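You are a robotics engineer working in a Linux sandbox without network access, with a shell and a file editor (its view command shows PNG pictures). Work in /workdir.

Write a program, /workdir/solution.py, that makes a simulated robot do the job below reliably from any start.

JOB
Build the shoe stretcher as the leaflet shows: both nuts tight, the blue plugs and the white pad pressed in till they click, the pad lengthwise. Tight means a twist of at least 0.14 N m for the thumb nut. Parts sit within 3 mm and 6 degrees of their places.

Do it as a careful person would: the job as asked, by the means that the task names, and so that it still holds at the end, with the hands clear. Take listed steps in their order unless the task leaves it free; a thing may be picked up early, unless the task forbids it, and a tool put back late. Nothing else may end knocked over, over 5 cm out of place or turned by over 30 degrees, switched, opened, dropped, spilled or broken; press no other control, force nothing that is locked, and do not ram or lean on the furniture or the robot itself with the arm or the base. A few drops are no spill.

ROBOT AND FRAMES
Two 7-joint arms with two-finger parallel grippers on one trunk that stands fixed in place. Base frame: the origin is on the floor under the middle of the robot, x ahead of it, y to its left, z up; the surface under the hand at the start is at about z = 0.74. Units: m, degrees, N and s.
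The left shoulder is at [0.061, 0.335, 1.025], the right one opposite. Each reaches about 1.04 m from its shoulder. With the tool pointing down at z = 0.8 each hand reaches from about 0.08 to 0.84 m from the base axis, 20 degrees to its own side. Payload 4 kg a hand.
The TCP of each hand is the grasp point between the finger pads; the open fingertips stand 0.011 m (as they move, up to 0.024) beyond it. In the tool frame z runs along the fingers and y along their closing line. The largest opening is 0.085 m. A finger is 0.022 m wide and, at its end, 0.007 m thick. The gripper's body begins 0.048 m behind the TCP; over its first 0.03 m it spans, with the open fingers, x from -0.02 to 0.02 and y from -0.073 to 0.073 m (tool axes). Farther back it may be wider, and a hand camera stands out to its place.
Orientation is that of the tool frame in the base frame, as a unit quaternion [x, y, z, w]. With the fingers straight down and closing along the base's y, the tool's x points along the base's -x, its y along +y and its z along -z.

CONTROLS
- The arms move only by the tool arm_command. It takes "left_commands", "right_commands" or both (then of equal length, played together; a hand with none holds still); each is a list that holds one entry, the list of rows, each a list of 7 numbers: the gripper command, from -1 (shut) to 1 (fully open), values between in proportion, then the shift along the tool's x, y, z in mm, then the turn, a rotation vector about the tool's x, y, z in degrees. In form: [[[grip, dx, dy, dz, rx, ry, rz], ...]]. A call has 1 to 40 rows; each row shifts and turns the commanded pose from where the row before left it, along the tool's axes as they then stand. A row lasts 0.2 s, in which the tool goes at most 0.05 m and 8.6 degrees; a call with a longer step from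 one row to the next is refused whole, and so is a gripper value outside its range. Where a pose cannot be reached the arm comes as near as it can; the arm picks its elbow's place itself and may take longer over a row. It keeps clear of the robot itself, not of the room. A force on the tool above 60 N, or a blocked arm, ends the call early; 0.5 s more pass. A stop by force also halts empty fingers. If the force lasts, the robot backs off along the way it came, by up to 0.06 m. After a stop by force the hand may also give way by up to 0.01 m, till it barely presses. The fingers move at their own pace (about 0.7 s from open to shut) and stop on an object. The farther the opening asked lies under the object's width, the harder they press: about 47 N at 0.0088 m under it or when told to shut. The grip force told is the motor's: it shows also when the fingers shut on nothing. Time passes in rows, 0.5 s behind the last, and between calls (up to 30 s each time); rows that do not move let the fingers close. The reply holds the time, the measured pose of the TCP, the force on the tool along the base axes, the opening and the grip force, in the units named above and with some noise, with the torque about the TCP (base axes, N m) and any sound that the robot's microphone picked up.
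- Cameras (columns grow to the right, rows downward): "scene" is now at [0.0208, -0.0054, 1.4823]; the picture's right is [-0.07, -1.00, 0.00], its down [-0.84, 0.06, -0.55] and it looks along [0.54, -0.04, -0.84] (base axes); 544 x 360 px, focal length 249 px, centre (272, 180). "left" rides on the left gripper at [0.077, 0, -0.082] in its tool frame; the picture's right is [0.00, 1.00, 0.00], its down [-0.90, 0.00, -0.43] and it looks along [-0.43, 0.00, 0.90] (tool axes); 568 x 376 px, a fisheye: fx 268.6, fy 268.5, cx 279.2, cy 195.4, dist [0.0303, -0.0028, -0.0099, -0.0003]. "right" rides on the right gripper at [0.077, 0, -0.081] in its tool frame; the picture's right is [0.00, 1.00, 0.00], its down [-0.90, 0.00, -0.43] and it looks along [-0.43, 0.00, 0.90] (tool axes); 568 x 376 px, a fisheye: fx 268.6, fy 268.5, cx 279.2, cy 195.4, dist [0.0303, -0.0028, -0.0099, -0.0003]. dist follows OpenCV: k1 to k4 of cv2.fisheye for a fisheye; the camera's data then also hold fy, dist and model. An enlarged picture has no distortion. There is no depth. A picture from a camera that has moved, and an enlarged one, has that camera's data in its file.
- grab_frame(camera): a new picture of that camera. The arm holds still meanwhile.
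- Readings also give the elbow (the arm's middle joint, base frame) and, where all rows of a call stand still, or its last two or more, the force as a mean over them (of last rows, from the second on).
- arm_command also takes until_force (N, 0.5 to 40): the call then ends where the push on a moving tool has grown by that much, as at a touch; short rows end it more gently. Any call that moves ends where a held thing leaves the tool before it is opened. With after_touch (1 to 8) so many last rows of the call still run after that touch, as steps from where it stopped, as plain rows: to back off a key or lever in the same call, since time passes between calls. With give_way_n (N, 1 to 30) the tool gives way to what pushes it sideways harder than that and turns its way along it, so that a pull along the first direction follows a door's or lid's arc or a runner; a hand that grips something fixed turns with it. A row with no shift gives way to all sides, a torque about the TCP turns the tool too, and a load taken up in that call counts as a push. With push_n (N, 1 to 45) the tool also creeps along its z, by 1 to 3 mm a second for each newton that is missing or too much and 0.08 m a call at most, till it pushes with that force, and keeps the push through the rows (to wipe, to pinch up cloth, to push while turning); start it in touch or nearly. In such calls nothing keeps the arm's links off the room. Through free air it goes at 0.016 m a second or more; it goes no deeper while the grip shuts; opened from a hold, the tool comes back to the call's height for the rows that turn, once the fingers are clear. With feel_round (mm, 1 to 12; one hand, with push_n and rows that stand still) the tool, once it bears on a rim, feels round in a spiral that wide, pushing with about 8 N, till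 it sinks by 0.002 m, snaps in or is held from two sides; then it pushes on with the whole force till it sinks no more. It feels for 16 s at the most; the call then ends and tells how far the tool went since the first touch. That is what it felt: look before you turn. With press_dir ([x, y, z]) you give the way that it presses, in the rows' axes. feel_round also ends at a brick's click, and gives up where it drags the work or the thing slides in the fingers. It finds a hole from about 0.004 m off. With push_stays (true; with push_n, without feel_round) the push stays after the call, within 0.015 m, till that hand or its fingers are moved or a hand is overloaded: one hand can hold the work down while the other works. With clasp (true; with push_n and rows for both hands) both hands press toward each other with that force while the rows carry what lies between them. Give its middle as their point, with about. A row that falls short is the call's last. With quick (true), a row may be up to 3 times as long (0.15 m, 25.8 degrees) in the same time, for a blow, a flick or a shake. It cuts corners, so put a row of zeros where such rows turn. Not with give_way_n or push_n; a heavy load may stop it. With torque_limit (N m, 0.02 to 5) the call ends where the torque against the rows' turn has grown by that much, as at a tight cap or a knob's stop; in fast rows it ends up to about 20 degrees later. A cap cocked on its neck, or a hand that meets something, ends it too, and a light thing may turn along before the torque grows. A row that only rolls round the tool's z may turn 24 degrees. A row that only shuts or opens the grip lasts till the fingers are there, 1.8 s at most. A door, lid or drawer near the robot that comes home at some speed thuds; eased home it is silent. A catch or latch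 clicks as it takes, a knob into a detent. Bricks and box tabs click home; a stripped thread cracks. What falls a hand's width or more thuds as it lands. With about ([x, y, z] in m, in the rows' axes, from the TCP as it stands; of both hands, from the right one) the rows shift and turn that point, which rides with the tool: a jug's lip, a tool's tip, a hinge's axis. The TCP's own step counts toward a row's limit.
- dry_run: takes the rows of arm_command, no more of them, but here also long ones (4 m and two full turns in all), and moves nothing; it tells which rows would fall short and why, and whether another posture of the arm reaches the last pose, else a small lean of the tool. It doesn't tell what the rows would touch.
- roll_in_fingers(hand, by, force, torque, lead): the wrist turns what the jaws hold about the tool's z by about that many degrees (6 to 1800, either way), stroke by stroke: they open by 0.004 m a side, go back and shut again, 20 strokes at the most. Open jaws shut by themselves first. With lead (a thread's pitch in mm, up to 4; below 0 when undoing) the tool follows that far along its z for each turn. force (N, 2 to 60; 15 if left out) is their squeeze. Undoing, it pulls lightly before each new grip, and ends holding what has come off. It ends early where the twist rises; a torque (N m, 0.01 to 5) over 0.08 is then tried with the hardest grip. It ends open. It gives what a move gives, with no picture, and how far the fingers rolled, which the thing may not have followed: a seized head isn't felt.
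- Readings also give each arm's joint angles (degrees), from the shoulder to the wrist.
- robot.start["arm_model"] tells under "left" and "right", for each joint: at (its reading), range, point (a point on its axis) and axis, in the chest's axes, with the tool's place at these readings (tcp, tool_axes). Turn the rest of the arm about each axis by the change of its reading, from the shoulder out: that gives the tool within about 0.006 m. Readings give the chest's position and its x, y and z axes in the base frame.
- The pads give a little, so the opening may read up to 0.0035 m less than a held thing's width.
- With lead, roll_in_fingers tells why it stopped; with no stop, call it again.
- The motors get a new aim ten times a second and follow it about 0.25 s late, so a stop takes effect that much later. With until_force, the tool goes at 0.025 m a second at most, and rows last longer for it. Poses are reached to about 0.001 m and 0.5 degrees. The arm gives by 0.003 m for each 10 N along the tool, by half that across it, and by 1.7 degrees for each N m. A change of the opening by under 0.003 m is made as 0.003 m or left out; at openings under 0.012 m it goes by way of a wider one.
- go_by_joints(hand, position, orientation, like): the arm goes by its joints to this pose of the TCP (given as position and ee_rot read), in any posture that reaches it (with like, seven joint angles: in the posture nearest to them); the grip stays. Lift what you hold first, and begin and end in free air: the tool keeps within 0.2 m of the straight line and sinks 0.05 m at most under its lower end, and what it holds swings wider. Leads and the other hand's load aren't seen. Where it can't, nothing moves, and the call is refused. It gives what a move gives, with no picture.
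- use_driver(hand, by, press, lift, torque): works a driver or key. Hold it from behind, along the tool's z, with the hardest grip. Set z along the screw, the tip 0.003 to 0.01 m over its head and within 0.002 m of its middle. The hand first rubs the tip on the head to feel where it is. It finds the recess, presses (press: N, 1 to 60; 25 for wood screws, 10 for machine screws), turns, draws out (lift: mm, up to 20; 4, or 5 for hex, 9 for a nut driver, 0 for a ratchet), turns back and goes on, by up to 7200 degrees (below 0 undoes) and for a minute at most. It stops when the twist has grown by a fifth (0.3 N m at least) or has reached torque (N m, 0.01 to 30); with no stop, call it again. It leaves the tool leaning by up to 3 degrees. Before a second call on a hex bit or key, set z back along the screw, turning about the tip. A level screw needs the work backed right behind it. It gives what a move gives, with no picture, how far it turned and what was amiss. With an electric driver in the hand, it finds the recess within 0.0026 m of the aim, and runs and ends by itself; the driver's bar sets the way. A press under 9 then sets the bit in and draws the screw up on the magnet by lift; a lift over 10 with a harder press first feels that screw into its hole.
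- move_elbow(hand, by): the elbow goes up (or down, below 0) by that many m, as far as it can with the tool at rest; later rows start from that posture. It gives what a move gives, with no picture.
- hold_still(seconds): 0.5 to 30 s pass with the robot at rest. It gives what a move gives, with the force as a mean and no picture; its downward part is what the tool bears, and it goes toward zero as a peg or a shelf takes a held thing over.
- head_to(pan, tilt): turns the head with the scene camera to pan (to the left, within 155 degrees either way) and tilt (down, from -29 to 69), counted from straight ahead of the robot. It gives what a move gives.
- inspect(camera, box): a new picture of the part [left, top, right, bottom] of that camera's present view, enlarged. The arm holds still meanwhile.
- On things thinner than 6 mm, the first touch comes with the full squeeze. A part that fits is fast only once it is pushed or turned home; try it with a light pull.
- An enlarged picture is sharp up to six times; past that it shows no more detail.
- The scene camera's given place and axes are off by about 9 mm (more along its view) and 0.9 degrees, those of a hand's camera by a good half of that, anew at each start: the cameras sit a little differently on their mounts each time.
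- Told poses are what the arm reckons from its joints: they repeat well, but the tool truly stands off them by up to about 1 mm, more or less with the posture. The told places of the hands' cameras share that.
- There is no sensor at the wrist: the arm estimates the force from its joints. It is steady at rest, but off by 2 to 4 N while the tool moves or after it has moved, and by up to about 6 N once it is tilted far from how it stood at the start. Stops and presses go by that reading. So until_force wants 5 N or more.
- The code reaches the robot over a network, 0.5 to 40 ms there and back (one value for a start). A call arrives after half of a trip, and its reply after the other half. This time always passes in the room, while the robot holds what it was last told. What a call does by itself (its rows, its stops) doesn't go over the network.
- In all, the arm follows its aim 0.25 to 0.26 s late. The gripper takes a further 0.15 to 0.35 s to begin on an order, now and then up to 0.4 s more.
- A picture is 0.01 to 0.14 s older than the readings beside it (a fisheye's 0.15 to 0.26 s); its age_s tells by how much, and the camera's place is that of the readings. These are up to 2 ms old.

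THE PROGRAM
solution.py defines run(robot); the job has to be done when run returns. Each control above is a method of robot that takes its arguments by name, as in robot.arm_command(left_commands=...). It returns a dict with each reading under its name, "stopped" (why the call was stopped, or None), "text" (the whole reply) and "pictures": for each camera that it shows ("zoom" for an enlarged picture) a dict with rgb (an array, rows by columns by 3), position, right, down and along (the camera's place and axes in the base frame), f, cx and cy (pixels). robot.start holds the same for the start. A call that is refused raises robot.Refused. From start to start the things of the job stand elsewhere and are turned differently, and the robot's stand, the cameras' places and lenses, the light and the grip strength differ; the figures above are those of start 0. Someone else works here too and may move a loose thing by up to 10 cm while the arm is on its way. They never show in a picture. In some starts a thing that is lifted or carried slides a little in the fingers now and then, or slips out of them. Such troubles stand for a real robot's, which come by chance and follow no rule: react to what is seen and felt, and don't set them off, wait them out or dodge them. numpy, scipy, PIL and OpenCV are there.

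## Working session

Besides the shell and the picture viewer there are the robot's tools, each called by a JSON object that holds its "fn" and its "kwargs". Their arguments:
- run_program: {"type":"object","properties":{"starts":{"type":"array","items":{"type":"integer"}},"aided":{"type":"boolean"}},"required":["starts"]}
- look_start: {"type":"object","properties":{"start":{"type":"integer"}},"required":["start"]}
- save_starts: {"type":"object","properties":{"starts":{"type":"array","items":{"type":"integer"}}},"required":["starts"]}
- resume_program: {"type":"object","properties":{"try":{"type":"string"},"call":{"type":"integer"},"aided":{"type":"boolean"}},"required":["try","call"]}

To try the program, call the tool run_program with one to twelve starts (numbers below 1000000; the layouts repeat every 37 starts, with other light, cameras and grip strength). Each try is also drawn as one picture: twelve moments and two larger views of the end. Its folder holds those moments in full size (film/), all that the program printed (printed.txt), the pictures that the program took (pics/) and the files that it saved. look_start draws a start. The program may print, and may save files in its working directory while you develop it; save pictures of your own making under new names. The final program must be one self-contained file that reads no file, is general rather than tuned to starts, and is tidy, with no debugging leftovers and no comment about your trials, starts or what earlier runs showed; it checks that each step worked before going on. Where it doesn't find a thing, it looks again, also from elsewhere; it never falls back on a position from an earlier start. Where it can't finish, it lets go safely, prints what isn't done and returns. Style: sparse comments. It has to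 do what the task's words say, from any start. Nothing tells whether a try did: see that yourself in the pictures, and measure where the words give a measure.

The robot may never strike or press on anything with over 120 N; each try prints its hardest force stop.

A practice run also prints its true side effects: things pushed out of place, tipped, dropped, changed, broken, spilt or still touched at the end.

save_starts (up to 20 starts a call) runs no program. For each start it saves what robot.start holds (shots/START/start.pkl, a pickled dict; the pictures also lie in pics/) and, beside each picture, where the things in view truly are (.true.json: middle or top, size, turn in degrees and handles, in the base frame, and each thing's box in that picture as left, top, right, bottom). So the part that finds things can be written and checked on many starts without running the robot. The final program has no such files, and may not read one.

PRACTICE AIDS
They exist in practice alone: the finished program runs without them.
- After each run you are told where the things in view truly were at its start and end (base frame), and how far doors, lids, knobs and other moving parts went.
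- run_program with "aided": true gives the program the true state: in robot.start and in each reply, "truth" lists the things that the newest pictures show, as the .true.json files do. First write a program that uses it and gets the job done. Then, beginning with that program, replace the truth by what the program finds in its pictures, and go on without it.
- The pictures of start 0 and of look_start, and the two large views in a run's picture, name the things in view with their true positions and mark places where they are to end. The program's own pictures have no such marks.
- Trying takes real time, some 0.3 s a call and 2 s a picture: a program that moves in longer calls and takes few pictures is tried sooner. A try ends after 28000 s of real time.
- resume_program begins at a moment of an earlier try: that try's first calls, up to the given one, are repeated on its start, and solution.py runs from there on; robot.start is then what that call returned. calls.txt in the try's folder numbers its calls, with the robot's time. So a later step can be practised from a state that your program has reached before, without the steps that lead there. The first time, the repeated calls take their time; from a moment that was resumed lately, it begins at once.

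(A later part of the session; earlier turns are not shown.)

```bash
cd /workdir && cat src/h_job.py
```

```text
# ---------------------------------------------------------------- the job

SNUG, TIGHT = 0.07, 0.35


def camera_over(hand, target, distance, yaw, slant=0.0):
    """The tool pose that puts the camera this far from target, looking down or slanted outward."""
    return pointing_down(target, yaw) @ turn(Y, 25.5 + slant) @ CAMERA_AXES @ shift(0, 0, -distance) @ inv(hand.mount)


class Builder:
    def __init__(self, robot):
        self.world = World()
        self.hands = [Hand(robot, name) for name in HANDS]
        self.unseen = set()

    @property
    def bar(self):
        return self.world.all(BAR)[0]

    def other(self, hand):
        return self.hands[hand is self.hands[0]]

    # ---- moving

    def go(self, hand, goal):
        other = self.other(hand)
        if hand.follow(route(hand, goal, Obstacles(self.world, [hand.load], [hand_cloud(other.pose, other.width)])), 3):
            raise Trouble(f"the {hand.name} arm was stopped on its way")
        dbg('   travel',hand.name,delta(goal,hand.pose),hand.reading('joint angles').round(),best_posture(hand.name,goal).round())
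        return np.less(gap(hand.pose, goal), (2.5, 1.2)).all()

    def travel(self, hand, goal, alone=True):
        if alone:
            self.park(self.other(hand))
        if not (self.go(hand, goal) or self.go(hand, goal)) or hand.reading("joint angles")[1] < 0:
            self.go(hand, hand.home)
            hand.repose(hand.home)
            if not self.go(hand, goal):
                raise Trouble(f"the {hand.name} arm fell short")

    def park(self, hand):
        if gap(hand.pose, hand.home)[0] > 40:
            self.travel(hand, hand.home, alone=False)

    # ---- looking

    def survey(self):
        views = []
        for hand in self.hands:
            home = shift(0, 0, 130) @ hand.home
            raised = shift(0, 0, max(home[2, 3] - hand.pose[2, 3], 0)) @ hand.pose
            hand.follow(between(hand.pose, raised, 40, 8) + hand.arc(raised, home))
        for hand in self.hands:
            calibrated = False
            for x, y, slant in ((730, 450, 0), (730, 150, 0), (450, 150, -15), (450, 450, -15)):
                target = [x, y * SIDE[hand.name], TABLE]
                hand.follow(hand.arc(hand.pose, camera_over(hand, target, 450, 0, slant), 45), 3)
                calibrated = calibrated or hand.find_mount()
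                views.append(hand.shoot(target, 292))
            for view in views[-4:]:
                view.camera = view.tool @ hand.mount
        self.world.find_table(views)
        self.world.find_leaflet(views)
        self.world.discover(views)

    def look_around(self, target, distance=400, radius=240, yaws=(0, 30, -30)):
        """A wide picture of a place, by which the world is brought up to date."""
        obstacles = Obstacles(self.world)
        options = [(strain(hand.name, T) + abs(slant) / 5 + gap(hand.pose, T)[0] / 100, hand, T)
                   for hand, yaw, slant in itertools.product(self.hands, yaws, (-15, 0, 15, 30, 45)) if not hand.load
                   for T in [camera_over(hand, target, distance, yaw, slant)]]
        best = cheapest(options, lambda option: 0 if obstacles.clearance(option[2], OPEN) > 20 else np.inf)
        if not best:
            raise Trouble("no hand can look there")
        _, hand, T = best
        hand.opening = OPEN
        self.travel(hand, T)
        view = hand.shoot(target, radius)
        self.world.update([view])
        return view

    def look_at(self, hand, thing):
        """Measure a lying thing from close by."""
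        view = hand.shoot(thing.centre if thing.shape.radius < 100 else apply(hand.pose, [30, 0, 70]), min(thing.shape.radius + 16, 130))
        if not self.world.confirm(thing, [view]):
            raise Trouble(f"the {thing.shape.name} is not where it was")

    def measure_hold(self, hand):
        """Measure how the load sits in the fingers."""
        shape = hand.load.shape
        centre = apply(hand.hold, shape.centre)
        target, radius = (centre, shape.radius + 9) if shape.radius < 50 else ([25, 0, centre[2]], 70)
        view = hand.shoot(apply(hand.pose, target), radius)
        view.camera, view.tool = hand.mount, np.eye(4)
        outline, pivot = outline_of(shape, plain=shape.small), np.array([0, 0, fingertip(hand.width) - 5])
        kept = refine(outline, [view], hand.hold, (1.5, 0.7, 0.03, 0.1, 0.1, 3), (4, 2, 1, 0.7, 0.5), pivot)
        slid = best_fit(outline, [view], turned(hand.hold, pivot, Y, range(-24, 25, 4)), grid(range(-9, 10), [0], range(0, 10)),
                        0.7, (3, 0.5, 0.3, 0.3, 6, 2), pivot=pivot)
        dbg('hold',shape.name,view.n,'kept',delta(hand.hold,kept[0],pivot),round(kept[1],2),'slid',delta(hand.hold,slid[0],pivot),round(slid[1],2))
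        hold, share = slid if slid[1] > kept[1] + 0.12 else kept
        if share > 0.4:
            hand.hold = hold
            hand.load.pose = hand.pose @ hold

    def measure_work(self, hand, step):
        target = apply(self.bar.pose, step.seat[:3, 3] * [1, 0.3, 1] + step.entry * Z / 2)
        view = hand.shoot(target, 110 if step.shape is SPINDLE else 60)
        outline = outline_of_work(self.world.work, self.world.others(*self.world.work))
        T, share = best_fit(outline, [view], turned(self.bar.pose, target, Z, (-3, -1.5, 0, 1.5, 3)), grid(range(-6, 7), range(-6, 7), [0]),
                            1, (3, 3, 0.1, 0.02, 0.02, 2), 1, target)
        dbg('work',view.n,delta(self.bar.pose,T,target),round(share,2))
        if share < 0.4:
            raise Trouble("the bar is not where it was")
        self.world.put_work(T)

    # ---- taking and putting down

    def pick(self, grasp):
        hand, thing = grasp.hand, grasp.thing
        hand.opening = min(grasp.width + 30, OPEN)
        self.travel(hand, grasp.pose @ shift(0, 0, -65 if thing.shape is BAR else -50))
        before = thing.pose
        self.look_at(hand, thing)
        grasp = grasp._replace(pose=thing.pose @ inv(before) @ grasp.pose)
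        room, tightness = approach_room(Obstacles(self.world, [thing]), grasp)
        if tightness == np.inf:
            raise Trouble(f"the {thing.shape.name} is hemmed in")
        hand.opening = min(grasp.width + room, OPEN)
        hand.move(grasp.pose @ shift(0, 0, -48), settle=2)
        hand.move(grasp.pose, 5, 2, until_force=9)
        dbg('pick',hand.name,thing.shape.name,thing.centre,'lean',angle(grasp.pose[:3,2],-Z).round(),grasp.ready,room,delta(grasp.pose,hand.pose),hand.reply['stopped'])
        if gap(hand.pose, grasp.pose)[0] > 2.5:
            raise Trouble(f"the fingers met something over the {thing.shape.name}")
        hand.grasp(thing, shift(*(inv(hand.pose) @ grasp.pose)[:3, 3] * [1, 0, 1]) @ grasp.hold, grasp.width)
        hand.move(shift(0, 0, 25) @ hand.pose, 10)

    def put_down(self, hand, places):
        thing, obstacles = hand.load, Obstacles(self.world, [hand.load])
        place = self.first_place(hand, hand.hold, hand.width, places, obstacles)
        if place is None:
            raise Trouble(f"there is no place for the {thing.shape.name}")
        self.travel(hand, shift(0, 0, 20) @ place @ inv(hand.hold))
        self.measure_hold(hand)
        hand.move(shift(0, 0, -0.5) @ place @ inv(hand.hold), 3, 1, until_force=9)
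        hand.release(14)
        hand.move(hand.pose @ shift(0, 0, -55), 20)

    @staticmethod
    def first_place(hand, hold, width, places, obstacles):
        for place in places:
            T = place @ inv(hold)
            if T[2, 2] < -0.55 and max(strain(hand.name, T), strain(hand.name, shift(0, 0, 110) @ T)) < 8:
                if obstacles.clearance(T, min(width + 14, OPEN)) > 4:
                    return place
        return None

    def plan_grasp(self, things, usable, places):
        """The best grasp of one of these things that is usable as it is, or else lets the thing be put down in a better place."""
        obstacles = {thing: Obstacles(self.world, [thing]) for thing in things}
        places = functools.cache(places)
        options = [grasp if grasp.ready and usable(grasp) else grasp._replace(cost=grasp.cost + 12, ready=False)
                   for thing in things for grasp in grasps(self.hands, thing)]

        def extra_cost(grasp):
            cost = approach_room(obstacles[grasp.thing], grasp)[1]
            if cost < np.inf and not grasp.ready:
                if self.first_place(grasp.hand, grasp.hold, grasp.width, places(grasp.thing), obstacles[grasp.thing]) is None:
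                    return np.inf
            return cost

        grasp = cheapest(options, extra_cost)
        if not grasp:
            raise Trouble(f"no grasp reaches the {things[0].shape.name}")
        return grasp

    def seat_poses(self, hand, step, hold):
        """The ways a hand can bring a part so held onto its seat, as (cost, seat)."""
        for spin in step.shape.spins:
            seat = step.seat @ turn(Z, spin)
            T = self.bar.pose @ seat @ inv(hold)
            cost = max(strain(hand.name, T), strain(hand.name, shift(0, 0, step.entry + 35) @ T))
            if cost < np.inf:
                yield cost + 2 * (T[:3, 0] @ self.bar.pose[:3, 0]), seat

    def fetch(self, step):
        """Get a part for this step into a hand that can fit it."""
        shape = step.shape
        fitters = [hand for hand in self.hands if any(self.seat_poses(hand, step, fitting_hold(shape)))]
        takers = [self.other(hand) for hand in fitters] if shape in PASSING_GRIPS else fitters
        for _ in range(4):
            grasp = self.plan_grasp(self.world.loose(shape), lambda grasp: grasp.hand in takers,
                                    lambda thing: resting_places(self.world, thing, takers))
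            places = [] if grasp.ready else resting_places(self.world, grasp.thing, takers)
            self.pick(grasp)
            if grasp.ready:
                return self.pass_over(grasp.hand) if shape in PASSING_GRIPS else grasp.hand
            self.put_down(grasp.hand, places)
        raise Trouble(f"the {shape.name} cannot be taken the right way")

    def pass_over(self, giver):
        taker, thing = self.other(giver), giver.load
        width = FITTING_GRIP[thing.shape].width
        T, _, spin = meeting(self.world, giver, taker)
        self.travel(giver, T)
        self.measure_hold(giver)
        hold = fitting_hold(thing.shape)
        thing.pose = thing.pose @ turn(Z, spin)
        taker.opening = width + 30
        self.travel(taker, thing.pose @ inv(hold) @ shift(0, 0, -70), alone=False)
        taker.move(thing.pose @ inv(hold) @ shift(0, 0, -22), 15, 3)
        view = taker.shoot(thing.centre, thing.shape.radius + 12)
        pose, share = best_fit(outline_of(thing.shape), [view], [thing.pose], grid(range(-5, 6), range(-5, 6), [0]) @ taker.pose[:3, :3].T,
                               0.7, (0.7, 0.7, 0.7, 0.3, 0.3, 0.3))
        dbg('pass',view.n,(taker.pose[:3,:3].T@(pose-thing.pose)[:3,3]).round(1),round(share,2),T[:3,2].round(1),taker.pose[:3,2].round(1))
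        taker.set_opening(width + 12)
        taker.move(pose @ inv(hold), 4, 2, until_force=9)
        taker.grasp(thing, inv(taker.pose) @ pose, width)
        dbg('both',taker.width,giver.width,taker.reading('force'),delta(pose@inv(hold),taker.pose))
        giver.release(16)
        giver.move(giver.pose @ shift(0, 0, -70), 15)
        return taker

    def place_bar(self):
        bar = self.bar
        sites = building_sites(self.world, bar)
        if not sites:
            raise Trouble("there is no room to build")
        dbg('site',sites[0][:2,3],heading(sites[0][:3,0]))
        if gap(sites[0], bar.pose) > (0.1, 0.1):
            grasp = self.plan_grasp([bar], lambda grasp: False, lambda thing: sites)
            self.pick(grasp)
            self.put_down(grasp.hand, sites)
            grasp.hand.set_opening(OPEN, 3)
            self.look_at(grasp.hand, bar)
        bar.seat = np.eye(4)

    # ---- fitting

    def bring(self, hand, step):
        """Line the load up just over its pins; returns the tool's pose for the seated part."""
        _, seat = min(self.seat_poses(hand, step, hand.hold), key=lambda option: option[0])
        self.travel(hand, shift(0, 0, step.entry + 28) @ self.bar.pose @ seat @ inv(hand.hold) @ shift(-4 if step.shape.small else -22))
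        self.measure_hold(hand)
        self.measure_work(hand, step)
        seated = self.bar.pose @ seat @ inv(hand.hold)
        hand.close_in(shift(0, 0, step.entry + 2) @ seated)
        state(self,hand,seated,'aimed')
        return seated

    def slide_on(self, hand, step, seated):
        stages = [(1.5, 3, -2.5), (2.2, 3, 1.5 - THREAD), (1, 3, -2 - THREAD)][:{SPINDLE: 0, HEEL: 1}.get(step.shape, 3)]
        for radius, turns, level in stages:
            hand.spiral(radius, turns, (hand.pose - seated)[2, 3] - step.entry - level)
        hand.lower(seated[2, 3] + (6 if step.shape in (LEFT_TOE, RIGHT_TOE) else 0))
        state(self,hand,seated,'seated')
        hand.release(5)

    def run_on(self, hand, step, seated):
        hand.spiral(1.4, 4, 3.5)
        hand.lower(seated[2, 3] + 6)
        hand.load = None
        for by in (540, 1000, 1000, 1000, 1000):
            stopped = hand.roll(by, SNUG)
            state(self,hand,seated,'roll',stopped,sounds(hand)[:2])
            if stopped:
                break
            hand.move(pointing_down(seated[:3, 3] + 3 * Z, heading(hand.pose[:3, 0])), 3, 1, until_force=9)

    def tighten(self, hand, step):
        helper = self.other(hand)
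        T, helper.opening = steadying_pose(self.world, helper, step.seat)
        self.travel(helper, shift(0, 0, 45) @ T, alone=False)
        helper.move(T, 5, 1, until_force=8)
        state(self,helper,T,'steady')
        hand.move(pointing_down((self.bar.pose @ step.seat @ inv(fitting_hold(NUT)))[:3, 3] + Z, heading(hand.pose[:3, 0])), 5, 1, until_force=9)
        for _ in range(2):
            stopped = hand.roll(240, TIGHT)
            dbg('tight',stopped,sounds(hand)[:2])
        hand.rise(50)
        helper.rise(45)

    def press_in(self, hand, step, seated):
        hand.spiral(1.4, 3, 4.5)
        for k in range(12):
            hand.rise(-1.5,1.5,1)
            state(self,hand,seated,'press',sounds(hand))
            if sounds(hand) or hand.reading('force')[2]>45: break
        hand.release(5)

    def fit(self, step):
        hand = self.fetch(step)
        thing = hand.load
        seated = self.bring(hand, step)
        {NUT: self.run_on, PLUG: self.press_in, PAD: self.press_in}.get(step.shape, self.slide_on)(hand, step, seated)
        thing.seat = step.seat
        self.world.put_work(self.bar.pose)
        hand.rise(50, settle=2)
        self.measure_work(hand, step)
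        if step.shape is NUT:
            self.tighten(hand, step)
```

```bash
cd /workdir && cat src/g_plan.py
```

```text
# ---------------------------------------------------------------- planning

# A grip, in the part's frame: the point between the pads, the closing line, the width, and how far the tips reach past the point.
Grip = collections.namedtuple("Grip", "point axis width depth")
Grasp = collections.namedtuple("Grasp", "cost hand thing pose hold width ready")
Step = collections.namedtuple("Step", "shape seat entry")

# The grip by which a part is fitted, from above.
FITTING_GRIP = {BAR: Grip((STUD_X, 0, 42), Y, 54, 20), SPINDLE: Grip((-25, 0, 0), Y, 8, 8), HEEL: Grip((2, 0, 27), Y, 55.7, 10),
                LEFT_TOE: Grip((58, 3.5, 17), Y, 39, 3), RIGHT_TOE: Grip((58, -3.5, 17), Y, 39, 3),
                SPACER: Grip((0, 0, 6.5), Y, 16, 5.5), PLATE: Grip((0, 0, 4.3), X, 22, 3.7), NUT: Grip((0, 0, 9), Y, 21.5, 7),
                PLUG: Grip((0, 0, 6), Y, 16, 4.5), PAD: Grip((0, 0, 6), X, 34, 4.5)}

# Plugs and the pad lie so that one hand must take them by these grips and pass them to the other.
PASSING_GRIPS = {PLUG: [Grip((0, 0, -12), Y, 5, 6)], PAD: [Grip((0, 0, 3), Y, 19, 7)]}

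# These serve only to carry a part to a better place.
SPARE_GRIPS = {SPINDLE: [Grip((x, 0, 0), Y, 8, 6) for x in (-55, 10, 45)], HEEL: [Grip((-2.5, 0, 27), X, 58, 10), Grip((0, 0, 23), Z, 46, 5)],
               LEFT_TOE: [Grip((56, 3.5, 17), Z, 34, 5)], RIGHT_TOE: [Grip((56, -3.5, 17), Z, 34, 5)],
               SPACER: [Grip((0, 0, 4), Z, 8, 5)], NUT: [Grip((0, 0, 6), Z, 12, 6)], PLATE: [Grip((0, 0, 4.3), Y, 70, 3.7)],
               PLUG: [Grip((0, 0, 4), Y, 16, 6), Grip((0, 0, 2), Z, 22, 6)], PAD: [Grip((0, 0, 4), X, 34, 5)]}

# The leaflet's steps: where each part sits on the bar, and how far above that it first meets its pins.
TOE_SEATS = {side: shift(STUD_X, STUD_Y * side, DECK) for side in (1, -1)}
STEPS = ([Step(SPINDLE, shift(-15.5, 0, 15), 14), Step(HEEL, shift(-75, 0, DECK), 24)]
         + [Step(shape, TOE_SEATS[side], STUD_TOP - DECK) for shape, side in ((LEFT_TOE, 1), (RIGHT_TOE, -1))]
         + [Step(SPACER, shift(STUD_X, STUD_Y * side, 38), 24) for side in (1, -1)] + [Step(PLATE, shift(STUD_X, 0, 46), 16)]
         + [Step(NUT, shift(STUD_X, STUD_Y * side, 51), 11) for side in (1, -1)]
         + [Step(shape, TOE_SEATS[side] @ shift(*SOCKETS[side][k], 34), 9)
            for shape, side, k in ((PLUG, 1, 0), (PLUG, 1, 1), (PLUG, -1, 1), (PAD, -1, 0))])
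FOOTPRINT = np.concatenate([grid(range(-190, 50, 30), (-25, 25), [0]), grid(range(50, 211, 32), (-45, 0, 45), [0])])

# Where a hand can keep the work from turning: the place on the bar, the way outward, and the opening.
STEADYING_PLACES = (((-72, 0, 28), -1, 61), ((192, 0, 20), 1, 76))

BOX_MARGINS = np.array([0] * 6 + [3] * 6 + [4, 8, 8, 12, 12])


def box_gaps(T, width, points):
    """How far the points stay from each box of a hand at pose T."""
    boxes, points = gripper_boxes(width), apply(inv(T), points)
    points = points[(abs(points - [30, 0, -150]) < [125, 130, 230]).all(1)]
    outside = np.maximum(np.maximum(boxes[:, None, 0] - points, points - boxes[:, None, 1]), 0)
    return np.sqrt(np.square(outside).sum(2).min(1, initial=50.0 ** 2))


def hand_cloud(T, width):
    return apply(T, np.concatenate([grid(*(np.linspace(a, b, int((b - a) / (5 if high[2] > -40 else 12)) + 2) for a, b in zip(low, high)))
                                    for low, high in gripper_boxes(width)]))


class Obstacles:
    def __init__(self, world, left_out=(), extra=()):
        self.world = world
        self.points = np.concatenate([np.zeros((1, 3)), *(thing.cloud for thing in world.others(*left_out)), *extra])

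    def tree(self):
        return cKDTree(self.points)

    def clearance(self, T, width):
        corners = apply(T, np.array([grid(*box.T) for box in gripper_boxes(width)]))
        gaps = box_gaps(T, width, self.points)
        gaps[2:] = np.minimum(gaps[2:], 3 * (corners[2:, :, 2].min(1) - TABLE - BOX_MARGINS[2:] / 2))
        return min((gaps - BOX_MARGINS).min(), corners[..., 1].min() - self.world.table.min_bound[1] + 40)

    def load_clearance(self, shape, T):
        return self.tree.query(apply(T, shape.cloud[::3]), distance_upper_bound=50)[0].min()


def floor_room(world, left_out):
    """A function that tells how far points on the table are from all things and from where the stretcher will stand."""
    points = [thing.cloud for thing in world.others(*left_out)]
    points += [apply(bar.pose, FOOTPRINT) for bar in world.all(BAR) if bar.seat is not None]
    tree = cKDTree(np.unique((np.concatenate(points)[:, :2] / 5).round(), axis=0) * 5)
    return lambda spots: np.minimum(tree.query(spots[..., :2])[0], world.inside_table(spots) - 45)


def tool_on(grip, down, aside=0.0, depth=None):
    """The tool's pose in the part's frame for a grip made along `down`."""
    return frame(grip.point, grip.axis, down) @ shift(aside, 0, (depth or grip.depth) - fingertip(grip.width))


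def fitting_hold(shape):
    return inv(tool_on(FITTING_GRIP[shape], -Z))


def reach_down(grip, height, lean):
    """How far aside and how deep a leaning finger can cover a point at this height, or None."""
    sin, cos = abs(np.sin(np.radians(lean))), np.cos(np.radians(lean))
    for edge in (11, 8, 6, 4):
        depth = min(grip.depth, (height - edge * sin) / cos)
        if depth >= min(0.8 * grip.depth, 0.45 * edge):
            return -np.sign(lean) * (11 - edge), depth
    return None


def grasps(hands, thing):
    """All reachable grasps of a lying thing; `ready` ones need no setting down on the way."""
    shape, floor = thing.shape, max(thing.corners[:, 2].min(), TABLE - 0.5)
    grips = [(grip, True, (1, -1)) for grip in PASSING_GRIPS.get(shape, [])] + [(grip, False, (1, -1)) for grip in SPARE_GRIPS.get(shape, [])]
    if shape not in PASSING_GRIPS or thing.pose[2, 2] > 0.9:
        grips += [(FITTING_GRIP[shape], thing.pose[2, 2] > 0.9, [1]), (FITTING_GRIP[shape], False, [-1] * (len(shape.spins) == 1))]
    for (grip, ready, signs), spin in itertools.product(grips, shape.spins):
        pose = thing.pose @ turn(Z, spin)
        up = pose[2, :3]
        if abs(up @ grip.axis) > 0.25 or (spin and grip.axis[2]):
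            continue
        for sign, lean, tilt in itertools.product(signs, (0, 10, -10, 20, -20, 30, -30, 40, -40, 48, -48), (0, 5, -5, 10, -10, 15, -15)):
            slope = abs(np.sin(np.radians(tilt))) + abs(up @ grip.axis)
            place = reach_down(grip, apply(pose, grip.point)[2] - floor - 0.5 - slope * (grip.width + 12), lean)
            if place:
                down = apply(turn(grip.axis * sign, -lean), unit(grip.axis * (up @ grip.axis) - up))
                tool = tool_on(grip._replace(axis=grip.axis * sign), down, *place)
                T = pose @ turned(tool, np.array(grip.point), tool[:3, 0], [tilt])[0]
                for hand in hands:
                    cost = max(strain(hand.name, T), strain(hand.name, shift(0, 0, 110) @ T)) + abs(lean) / 8 + abs(tilt) / 1.5
                    if cost < np.inf:
                        yield Grasp(cost, hand, thing, T, inv(turn(Z, spin) @ tool), grip.width, ready and lean == 0)


def approach_room(obstacles, grasp):
    """The best spare opening for a grasp, and what the tightness of the place costs."""
    for room, tightness in ((14, 0), (9, 2), (5, 6)):
        opening = min(grasp.width + room, OPEN)
        if min(obstacles.clearance(grasp.pose @ shift(0, 0, -back), opening) - back / 15 for back in (0, 25, 50)) > room / 4:
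            return room, tightness
    return 0, np.inf


def cheapest(options, extra_cost, limit=400):
    """The option with the least first item plus extra cost, which is only worked out where it can matter."""
    best, lowest = None, np.inf
    for option in sorted(options, key=lambda option: option[0])[:limit]:
        if option[0] >= lowest:
            break
        cost = option[0] + extra_cost(option)
        if cost < lowest:
            best, lowest = option, cost
    return best


def stretch(hand, points):
    """A rough cost for working with the tool pointing down over these points."""
    span = np.linalg.norm((points - shoulder(hand))[..., :2], axis=-1)
    return np.where((span < 695) & (span > 290), (np.maximum(span - 600, 0) / 60) ** 2, np.inf)


def flat_poses(xs, ys, yaws):
    spins = np.array([turn(Z, yaw) for yaw in yaws])
    return (np.array([shift(*spot) for spot in grid(xs, ys, [TABLE])])[:, None] @ spins).reshape(-1, 4, 4)


def apply_all(poses, points):
    return np.einsum("nij,kj->nki", poses[:, :3, :3], points) + poses[:, None, :3, 3]


def building_sites(world, bar):
    """Poses for the bar with room for the whole stretcher in reach of both hands, the best first."""
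    poses = np.concatenate([[bar.pose], flat_poses(range(330, 660, 15), range(-250, 251, 25), range(0, 360, 10))])
    room = floor_room(world, [bar])(apply_all(poses, FOOTPRINT)).min(1)
    cost = np.where(room > 8, (np.maximum(60 - room, 0) / 12) ** 2, np.inf)
    cost += np.linalg.norm(poses[:, :3, 3] - bar.centre, axis=1) / 300 - poses[:, :3, 0] @ bar.pose[:3, 0]
    cost[0] -= 4
    for step in STEPS:
        spots = apply_all(poses, [apply(step.seat, FITTING_GRIP[step.shape].point)])[:, 0]
        side = sum(thing.centre[1] for thing in world.all(step.shape)) * (-1 if step.shape in PASSING_GRIPS else 1)
        cost += np.minimum(*(stretch(hand, spots) + 4 * (side * SIDE[hand] < 0) for hand in HANDS))
    return [poses[k] for k in np.argsort(cost)[:12] if cost[k] < np.inf]


def resting_places(world, thing, hands):
    """Free places for a part where one of these hands can take it from above, the best first."""
    lying = thing.shape.lying_on(-thing.pose[2, :3])
    rests = [min(thing.shape.rests[-1 if thing.shape is SPINDLE else 0:], key=lambda rest: angle(rest[2, :3], lying[2, :3]))]
    if thing.shape not in PASSING_GRIPS and lying[2, 2] < 0.9:
        rests = [rest for rest in thing.shape.rests if 0.5 < rest[2, 2] - lying[2, 2] < 1.5]
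    poses = np.concatenate([flat_poses(range(360, 700, 30), range(-510, 511, 30), range(0, 360, 30)) @ rest for rest in rests])
    box = grid(*zip(thing.shape.corners.min(0), thing.shape.centre, thing.shape.corners.max(0)))
    room = floor_room(world, [thing])(apply_all(poses, box[::2])).min(1)
    centres = apply_all(poses, [thing.shape.centre])[:, 0]
    cost = np.where(room > 20, (np.maximum(65 - room, 0) / 15) ** 2, np.inf) + np.linalg.norm(centres - thing.centre, axis=1) / 150
    cost += np.min([stretch(hand.name, centres) for hand in hands], 0) - np.einsum("nij,ij->n", poses[:, :3, :3], thing.pose[:3, :3]) / 10
    return [poses[k] for k in np.argsort(cost)[:60] if cost[k] < np.inf]


def steadying_pose(world, helper, seat):
    """Where the helper's open fingers can stand astride an end of the work while the nut on this seat is turned."""
    bar, options = world.all(BAR)[0].pose, []
    for (point, outward, opening), lean in itertools.product(STEADYING_PLACES, (20, 28, 36)):
        T = bar @ frame(point, -Y * outward, apply(turn(Y, lean * outward), -Z)) @ shift(0, 0, 4 - fingertip(opening))
        crossing = -(T[1, 3] - (bar @ seat)[1, 3]) * SIDE[helper.name]
        if crossing < 30:
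            options.append((max(strain(helper.name, T), strain(helper.name, shift(0, 0, 70) @ T)) + crossing / 30 + abs(lean - 28) / 8, T, opening))
    obstacles = Obstacles(world, world.work)
    best = cheapest(options, lambda option: 0 if obstacles.clearance(*option[1:]) > 4 else np.inf)
    if not best:
        raise Trouble("the stretcher cannot be steadied")
    return best[1:]


def meeting(world, giver, taker):
    """Tool poses for passing the giver's load to the taker's fitting grip, and the part's turn about its axis in that grip."""
    shape, side = giver.load.shape, SIDE[giver.name]
    spots = grid(range(400, 581, 30), range(-180, 181, 30), [TABLE])
    room = np.minimum(floor_room(world, [giver.load])(spots), 90)
    spot = spots[np.argmax(room - np.linalg.norm(spots - [470, 0, TABLE], axis=1) / 4)]
    obstacles, options = Obstacles(world, [giver.load]), []
    for spin in shape.spins:
        across = giver.hold @ turn(Z, spin) @ inv(fitting_hold(shape))
        gaps = box_gaps(across, FITTING_GRIP[shape].width + 12, hand_cloud(np.eye(4), giver.width)) - BOX_MARGINS
        if gaps[2:].min() < 3 or gaps[:2].min() < 0.5:
            continue
        for height, lean, bearing, roll in itertools.product((90, 150), (0, 25, 45, 65, 90), (0, -25, 25), range(0, 360, 45)):
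            T = turn(Z, bearing) @ turn(X, -side * lean) @ pointing_down([0, 0, 0], roll)
            T = shift(*spot + height * Z - apply(T @ giver.hold, shape.centre)) @ T
            U = T @ across
            if U[2, 2] < 0.2 and U[1, 2] * side > 0.3 and min(T[2, 0], U[2, 0]) > -0.75:
                cost = strain(giver.name, T) + strain(taker.name, U) + height / 50 - 2 * U[2, 0]
                options.append((cost, T, U, spin))

    def unfit(option):
        poses = [(hand, T @ shift(0, 0, back)) for hand, T in zip((giver, taker), option[1:3]) for back in (0, -70)]
        return 0 if all(strain(hand.name, T) < 12 and obstacles.clearance(T, 60) > 15 for hand, T in poses) else np.inf

    best = cheapest(options, unfit)
    if not best:
        raise Trouble(f"the {shape.name} cannot be passed on")
    return best[1:]


def route(hand, goal, obstacles):
    """Poses that take the hand and its load to goal, no higher than needed."""
    start, options = hand.pose, []
    width = max(hand.width, hand.opening)

    def clearance(T):
        return min(obstacles.clearance(T, width), obstacles.load_clearance(hand.load.shape, T @ hand.hold) if hand.load else np.inf)

    for pull, height in itertools.product((0, 90, 200), (65, 95, 125, 165, 230, 340)):
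        ends = [shift(*unit((shoulder(hand.name) - T[:3, 3]) * [1, 0.3, 0]) * pull * (T[0, 3] > 600)) @ T for T in (start, goal)]
        A, B = (shift(0, 0, max(TABLE + height - T[2, 3], 0)) @ T for T in ends)
        if strain(hand.name, B) == np.inf:
            continue
        up, over, down = between(start, A, 30, 8), hand.arc(A, B), between(B, goal, 30, 8)
        if max(strain(hand.name, T) for T in over[:-1] or over) == np.inf:
            continue
        worst = min(clearance(T) + max(0, 16 - min(gap(T, start)[0], gap(T, goal)[0]) / 3) for T in over)
        worst = min([worst] + [clearance(T) + 14 for T in up + down])
        options.append((worst, up + [A] * (len(up) > 1) + over + [B] * (len(down) > 1) + down))
        if worst > 16:
            break
    worst, poses = max(options, key=lambda option: option[0], default=(0, None))
    if worst < 5:
        raise Trouble(f"the {hand.name} hand has no free way")
    return poses
```

```bash
cd /workdir && cat src/e_world.py; cat dev/rec.py; cat dev/e6.py; cat dev/e4.py; cat build.sh resume.sh log.sh
```

```text
# ---------------------------------------------------------------- what lies where

KIT = {SPINDLE: 1, BAR: 1, RACK: 1, LEFT_TOE: 1, RIGHT_TOE: 1, HEEL: 1, PLATE: 1, CRADLE: 1, PAD: 1, NUT: 2, SPACER: 2, PLUG: 3}
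FIXTURES = (RACK, CRADLE, REST, LEAFLET)
LYING = (15, 15, 0.1, 0.02, 0.02, 15)


def colour_masks(view):
    warm, blue, red, light = (view.tone(name, 1) for name in ("warm", "blue", "red", "light"))
    cool = warm < np.percentile(warm, 45)
    warm, blue, red, light = (tone - np.median(tone[cool]) for tone in (warm, blue, red, light))
    return {"table": (abs(warm) < 0.1) & (abs(red) < 0.08), "any": warm > 0.11, "wood": warm > 0.4, "red": red > 0.6,
            "black": (warm > 0.08) & (light < -0.25), "blue": blue > 0.3}


def cover(view, bodies, margin=1):
    """The pixels covered by convex bodies, each given by its corners."""
    mask = np.zeros(view.rgb.shape[:2], np.uint8)
    for corners in bodies:
        if ((corners - view.eye) @ view.camera[:3, 2]).max() > 0:
            cv2.fillConvexPoly(mask, cv2.convexHull(view.project(corners).round().astype(np.int32)), 1)
    return cv2.dilate(mask, np.ones((2 * margin + 1,) * 2)) > 0


def silhouette(shape, T, view):
    """The pixels that a shape's main solids cover, and their area were the picture boundless."""
    bodies = [apply(T, solid.corners) for solid in shape.solids[:2]]
    return cover(view, bodies, 0), sum(ConvexHull(view.project(corners)).volume for corners in bodies)


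def blobs(mask):
    count, labels = cv2.connectedComponents(cv2.morphologyEx(mask.astype(np.uint8), cv2.MORPH_OPEN, np.ones((3, 3))))
    sizes = np.bincount(labels.ravel())
    return [np.argwhere(labels == k)[:, ::-1] for k in range(1, count) if sizes[k] > 40]


def in_sight(shape, T, view, screens=()):
    """The part of a shape's outline that this view can show."""
    shown = sum(view.holds(view.project(apply(T, edges[:, 0]))).sum() for _, edges in outline_of(shape, screens)(view, T))
    return shown / max(sum(len(edges) for _, edges in shape.edges(apply(inv(T), view.eye))), 1)


def outline_of_work(parts, screens=()):
    """The joint outline of fitted parts, in the bar's frame."""
    def outline(view, T):
        posed = [Thing(part.shape, T @ part.seat) for part in parts]
        return [(tone, edges @ part.seat[:3, :3].T + np.outer(X, part.seat[:3, 3])) for part, thing in zip(parts, posed)
                for tone, edges in outline_of(part.shape, [*screens, *(set(posed) - {thing})], part.shape.small)(view, thing.pose)]
    return outline


def turned(T, centre, axis, angles):
    return [nudged(T, np.append([0, 0, 0], axis * degrees), centre) for degrees in angles]


def best_fit(outline, views, poses, offsets, blur, slack, tries=3, pivot=None):
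    """Sweep each pose over the offsets, then refine the most promising."""
    scores = np.array([sweep(outline, views, T, offsets, blur) for T in poses])
    starts = [shift(*offsets[scores[k].argmax()]) @ poses[k] for k in np.argsort(-scores.max(1))[:tries]]
    reaches = 2.5 * blur, 1.5 * blur, blur, 0.7, 0.5
    return max((refine(outline, views, T, slack, reaches, pivot) for T in starts), key=lambda fit: fit[1])


class World:
    def __init__(self):
        self.things = []
        self.table = None

    def all(self, shape):
        return [thing for thing in self.things if thing.shape is shape]

    def others(self, *left_out):
        return [thing for thing in self.things if thing not in left_out]

    def missing(self):
        return [shape for shape, count in KIT.items() if len(self.all(shape)) < count]

    def loose(self, shape):
        return [thing for thing in self.all(shape) if thing.seat is None]

    @property
    def work(self):
        """The bar and the parts fitted to it."""
        return [thing for thing in self.things if thing.seat is not None]

    def put_work(self, T):
        for thing in self.work:
            thing.pose = T @ thing.seat

    def inside_table(self, points):
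        return -(points[..., :2] @ self.table.equations[:, :2].T + self.table.equations[:, 2]).max(-1)

    def find_table(self, views):
        patches = [view.on_plane(max(found, key=len)[::7], TABLE)[:, :2]
                   for view in views if (found := blobs(ndimage.binary_erosion(colour_masks(view)["table"], iterations=2)))]
        self.table = ConvexHull(np.concatenate(patches))

    def find_leaflet(self, views):
        poses = [shift(850, 0, TABLE) @ turn(Z, yaw) for yaw in range(-42, 43, 3)]
        offsets = grid(range(-160, 200, 8), range(-400, 400, 12), [0])
        T, share = best_fit(outline_of(LEAFLET), [view for view in views if view.eye[0] > 600], poses, offsets, 6, LYING)
        if share > 0.5:
            self.things.append(Thing(LEAFLET, T))

    def unexplained(self, shape, view):
        """The pixels in which a new thing of this shape could show, and those of them that have its colour."""
        top = np.array([(*self.table.points[k], TABLE) for k in self.table.vertices])
        bodies = [apply(thing.pose, solid.corners) for thing in self.things for solid in thing.shape.solids
                  if shape.colour in ("any", "wood") or thing.shape in (shape, LEAFLET)]
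        bodies += [apply(view.tool, grid(*box.T)) for box in gripper_boxes(view.width)[:FINGER_BOXES]]
        room = cover(view, [top], 0) & ~cover(view, bodies, 2)
        return room, room & colour_masks(view)[shape.colour]

    def patches(self, shape, views):
        """Unexplained patches of about the shape's size, the likeliest first, each from two views at most."""
        found = []
        for view in views:
            for pixels in blobs(self.unexplained(shape, view)[1]):
                place = view.on_plane(pixels.mean(0), TABLE + 10) - 10 * Z
                ratio = len(pixels) / silhouette(shape, shift(*place) @ shape.rests[0], view)[1]
                if 0.3 < ratio < 8:
                    found.append((abs(np.log(ratio / 1.15)) + angle(view.eye - place, Z) / 100, place, view, pixels))
        kept = []
        for _, place, view, pixels in sorted(found, key=lambda patch: patch[0]):
            if sum(np.linalg.norm(place - other[0]) < 20 for other in kept) < 2:
                kept.append((place, view, pixels))
        return kept[:10]

    def explain(self, shape, rest, view, pixels, views):
        """The pose in which a shape lying in this way fits a patch best, and how well."""
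        lever = np.linalg.norm(shape.corners - shape.anchor, axis=1).max()
        blur = np.clip(lever / 12, 1.5, 4)
        spots = view.on_plane(pixels, TABLE + apply(rest, shape.anchor)[2]) * [1, 1, 0]
        middle = spots.mean(0)
        offsets = np.unique(((spots - middle) / blur).round(), axis=0) * blur
        offsets = offsets[np.argsort(np.linalg.norm(offsets, axis=1))[:500]]
        span = 360 / len(shape.spins) if abs(rest[2, 2]) > 0.9 else 360
        poses = [shift(*middle + Z * TABLE) @ turn(Z, yaw) @ rest for yaw in np.arange(0, span, np.degrees(2 * blur / lever))]
        T, share = best_fit(outline_of(shape), [view], poses, offsets, blur, LYING)
        if share < 0.3 or in_sight(shape, T, view) < 0.7:
            return T, 0.0
        T = self.settle(shape, T, view, views)
        room, mask = self.unexplained(shape, view)
        seen, share = refine(outline_of(shape, self.things), [view], T, LYING, (3, 3))
        inside, area = silhouette(shape, seen, view)
        around = ndimage.binary_dilation(inside, iterations=5) & ~ndimage.binary_dilation(inside, iterations=2)
        fill = (inside & mask).sum() / max((inside & room).sum(), 0.5 * area) - 0.7 * (around & mask).sum() / max(around.sum(), 1)
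        return T, fill * share

    def settle(self, shape, T, view, views):
        """Find from several views whether a thing lies on the table or on top of something."""
        outline = outline_of(shape, self.things)
        ray = view.eye - apply(T, shape.anchor)
        views = [other for other in views if in_sight(shape, T, other) > 0.5]
        flat = refine(outline, views, T, LYING)
        raised = best_fit(outline, views, [T], np.outer(np.arange(0, 56, 2), ray / ray[2]), 2, (15, 15, 5, 0.02, 0.02, 15))
        return raised[0] if raised[0][2, 3] > T[2, 3] + 3 and raised[1] > flat[1] + 0.15 else flat[0]

    def discover(self, views):
        """Look for the things that are not known: first the clear cases, then those that may have tumbled."""
        for thorough, enough in ((False, 0.75), (True, 0.5)):
            for shape in self.missing():
                fits = (self.explain(shape, rest, view, pixels, views) + (rest is shape.rests[0],)
                        for _, view, pixels in self.patches(shape, views) for rest in shape.rests[:None if thorough else 1])
                for T, score, _ in sorted(fits, key=lambda fit: -fit[1] - 0.1 * fit[2]) if thorough else fits:
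                    if score > enough and all(np.linalg.norm(apply(T, shape.centre) - thing.centre) > 12 for thing in self.things):
                        self.add(shape, T)
                    if shape not in self.missing():
                        break

    def add(self, shape, T):
        self.things.append(Thing(shape, T))
        if shape is SPINDLE and abs(T[2, 3] - TABLE - 20) < 3 and not self.all(REST):
            self.things.append(Thing(REST, T @ shift(0, 0, -20)))

    def confirm(self, thing, views):
        """Measure a loose thing near where it is thought to lie; forget it if it is not there."""
        lying = min(thing.shape.rests, key=lambda rest: angle(rest[2, :3], thing.pose[2, :3]) + abs(TABLE + rest[2, 3] - thing.pose[2, 3]))
        T, centre = thing.pose, thing.centre
        if angle(lying[2, :3], T[2, :3]) < 12 and abs(TABLE + apply(lying, thing.shape.centre)[2] - centre[2]) < 2.5:
            T = nudged(T, np.append([0, 0, 0], rotvec(swing(T[:3, :3] @ lying[2, :3], Z))), centre)
            T[2, 3] = TABLE + lying[2, 3]
        yaws = np.arange(-3, 4) * min(100 / thing.shape.radius, 10) if thing.shape not in (SPACER, NUT) else [0]
        T, share = best_fit(outline_of(thing.shape, self.others(thing)), views, turned(T, centre, Z, yaws),
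                            grid(range(-7, 8), range(-7, 8), [0]) * 1.5, 1.2, LYING, 2, centre)
        dbg('confirm',thing.shape.name,views[0].n,delta(thing.pose,T,centre),round(share,2))
        if share > 0.55:
            thing.pose = T
        else:
            self.things.remove(thing)
        return share > 0.55

    def update(self, views):
        for thing in self.others(*self.work):
            seen = [view for view in views if in_sight(thing.shape, thing.pose, view, self.others(thing)) > 0.7]
            if seen and thing.shape not in FIXTURES:
                self.confirm(thing, seen)
        self.discover(views)



import pickle as _pk, builtins as _b
np.set_printoptions(precision=2, suppress=True, linewidth=200)
def dbg(*a):
    with open('out.txt', 'a') as f:
        _b.print(*a, file=f)
_N = [0]
_shoot = Hand.shoot
def _rec_shoot(self, target, radius):
    v = _shoot(self, target, radius)
    _N[0] += 1; v.n = _N[0]
    with open('views.pkl', 'ab') as f:
        _pk.dump(dict(n=v.n, hand=self.name, f=v.f, cx=v.centre[0] + .5, cy=v.centre[1] + .5, camera=v.camera, tool=v.tool, width=v.width, target=np.array(target), radius=radius, mount=self.mount, q=self.reading('joint angles')), f)
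    return v
Hand.shoot = _rec_shoot
def delta(A,B,p=None):
    p=A[:3,3] if p is None else p
    D=B@inv(A); return np.concatenate([apply(D,p)-p,rotvec(D)]).round(1).tolist()
def sounds(h):
    return [l for l in h.reply['text'].split('\n') if not l.startswith(('left_','right_','chest','head','clock','left joints','right joints','stopped in'))]
import time as _time
_T0=_time.time(); _CALLS=[0]
class Counted:
    def __init__(s,r): s.r=r
    def __getattr__(s,n):
        a=getattr(s.r,n)
        if n in ('start','Refused'): return a
        def f(**k):
            _CALLS[0]+=1; return a(**k)
        return f
SHAPES={s.name:s for s in (*KIT,*FIXTURES)}
def checkpoint(b,tag):
    th=b.world.things
    st=dict(calls=_CALLS[0],things=[(t.shape.name,t.pose,t.seat) for t in th],table=b.world.table.points[b.world.table.vertices],
            hands=[dict(opening=h.opening,hold=h.hold,mount=h.mount,told_mount=h.told_mount,lens=h.lens,load=th.index(h.load) if h.load else None) for h in b.hands])
    _pk.dump(st,open(f'ck_{tag}.pkl','wb')); dbg('== checkpoint',tag,'call',_CALLS[0],f'{_time.time()-_T0:.0f}s')
def restore(robot,blob):
    import base64
    st=_pk.loads(base64.b64decode(blob)); _CALLS[0]=st['calls']
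    init=Hand.__init__
    def lite(h,robot,name): h.robot,h.name,h.reply,h.home=robot,name,robot.start,pointing_down([520, 480 * SIDE[name], TABLE + 210], 0)
    Hand.__init__=lite; b=Builder(robot); Hand.__init__=init
    for n,p,s in st['things']:
        t=Thing(SHAPES[n],p); t.seat=s; b.world.things.append(t)
    b.world.table=ConvexHull(st['table'])
    for h,d in zip(b.hands,st['hands']):
        h.__dict__.update(d); h.load=None if d['load'] is None else b.world.things[d['load']]
    return b
def side_view(b,L,p,yaws):
    ob=Obstacles(b.world,[],[hand_cloud(b.other(L).pose,60)])
    opts=[(strain(L.name,T)+abs(s-65)/6+d/200,T) for y in yaws for s in (45,55,65,72) for d in (220,280,340) for T in [camera_over(L,p,d,y,s)]]
    best=cheapest(opts,lambda o:0 if ob.clearance(o[1],OPEN)>20 else np.inf)
    if best:
        try: b.travel(L,best[1],alone=False); return True
        except Trouble as e: dbg(e)
def state(b,hand,T,*a):
    B=b.bar.pose[:3,:3]
    dbg(*a,(B.T@(hand.pose-T)[:3,3]).round(1),(B.T@rotvec(hand.pose@inv(T))).round(1),(B.T@hand.reading('force')).round(1),'STOP' if hand.reply['stopped'] else '')
def run(robot):
    b=restore(Counted(robot),BLOB)
    for k in range(9,13):
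        checkpoint(b,k); b.fit(STEPS[k])
def run(robot):
    b=Builder(Counted(robot)); b.survey(); dbg([s.name for s in b.world.missing()]); checkpoint(b,'survey')
    b.place_bar()
    for k,step in enumerate(STEPS[:7]):
        checkpoint(b,k); b.fit(step)
    for k in (9,12):
        h=b.fit(STEPS[k]); h.load.seat=STEPS[k].seat; h.release(6); h.move(shift(0,0,50)@h.aim)
#!/bin/bash
# build.sh [dev files...]  -> solution.py
cd /workdir; cat src/*.py "$@" > solution.py; python3 -m py_compile solution.py && wc -l solution.py
python3 dev/lint.py
#!/bin/bash
# resume.sh RUNDIR TAG body.py : body defines run(robot) and may use restore(Counted(robot),BLOB)
cd /workdir; echo "BLOB='$(base64 -w0 $1/ck_$2.pkl)'" > /tmp/blob.py; ./build.sh dev/rec.py /tmp/blob.py $3; grep "checkpoint $2 " $1/out.txt
#!/bin/bash
# log.sh RUNDIR [grep pattern] : compact out.txt
grep -E "${2:-.}" $1/out.txt | sed -E 's/-0\.0([],])/0\1/g; s/\.0([],])/\1/g; s/, / /g; s/stretcher //; s/ +/ /g' | cut -c1-${W:-170}
```

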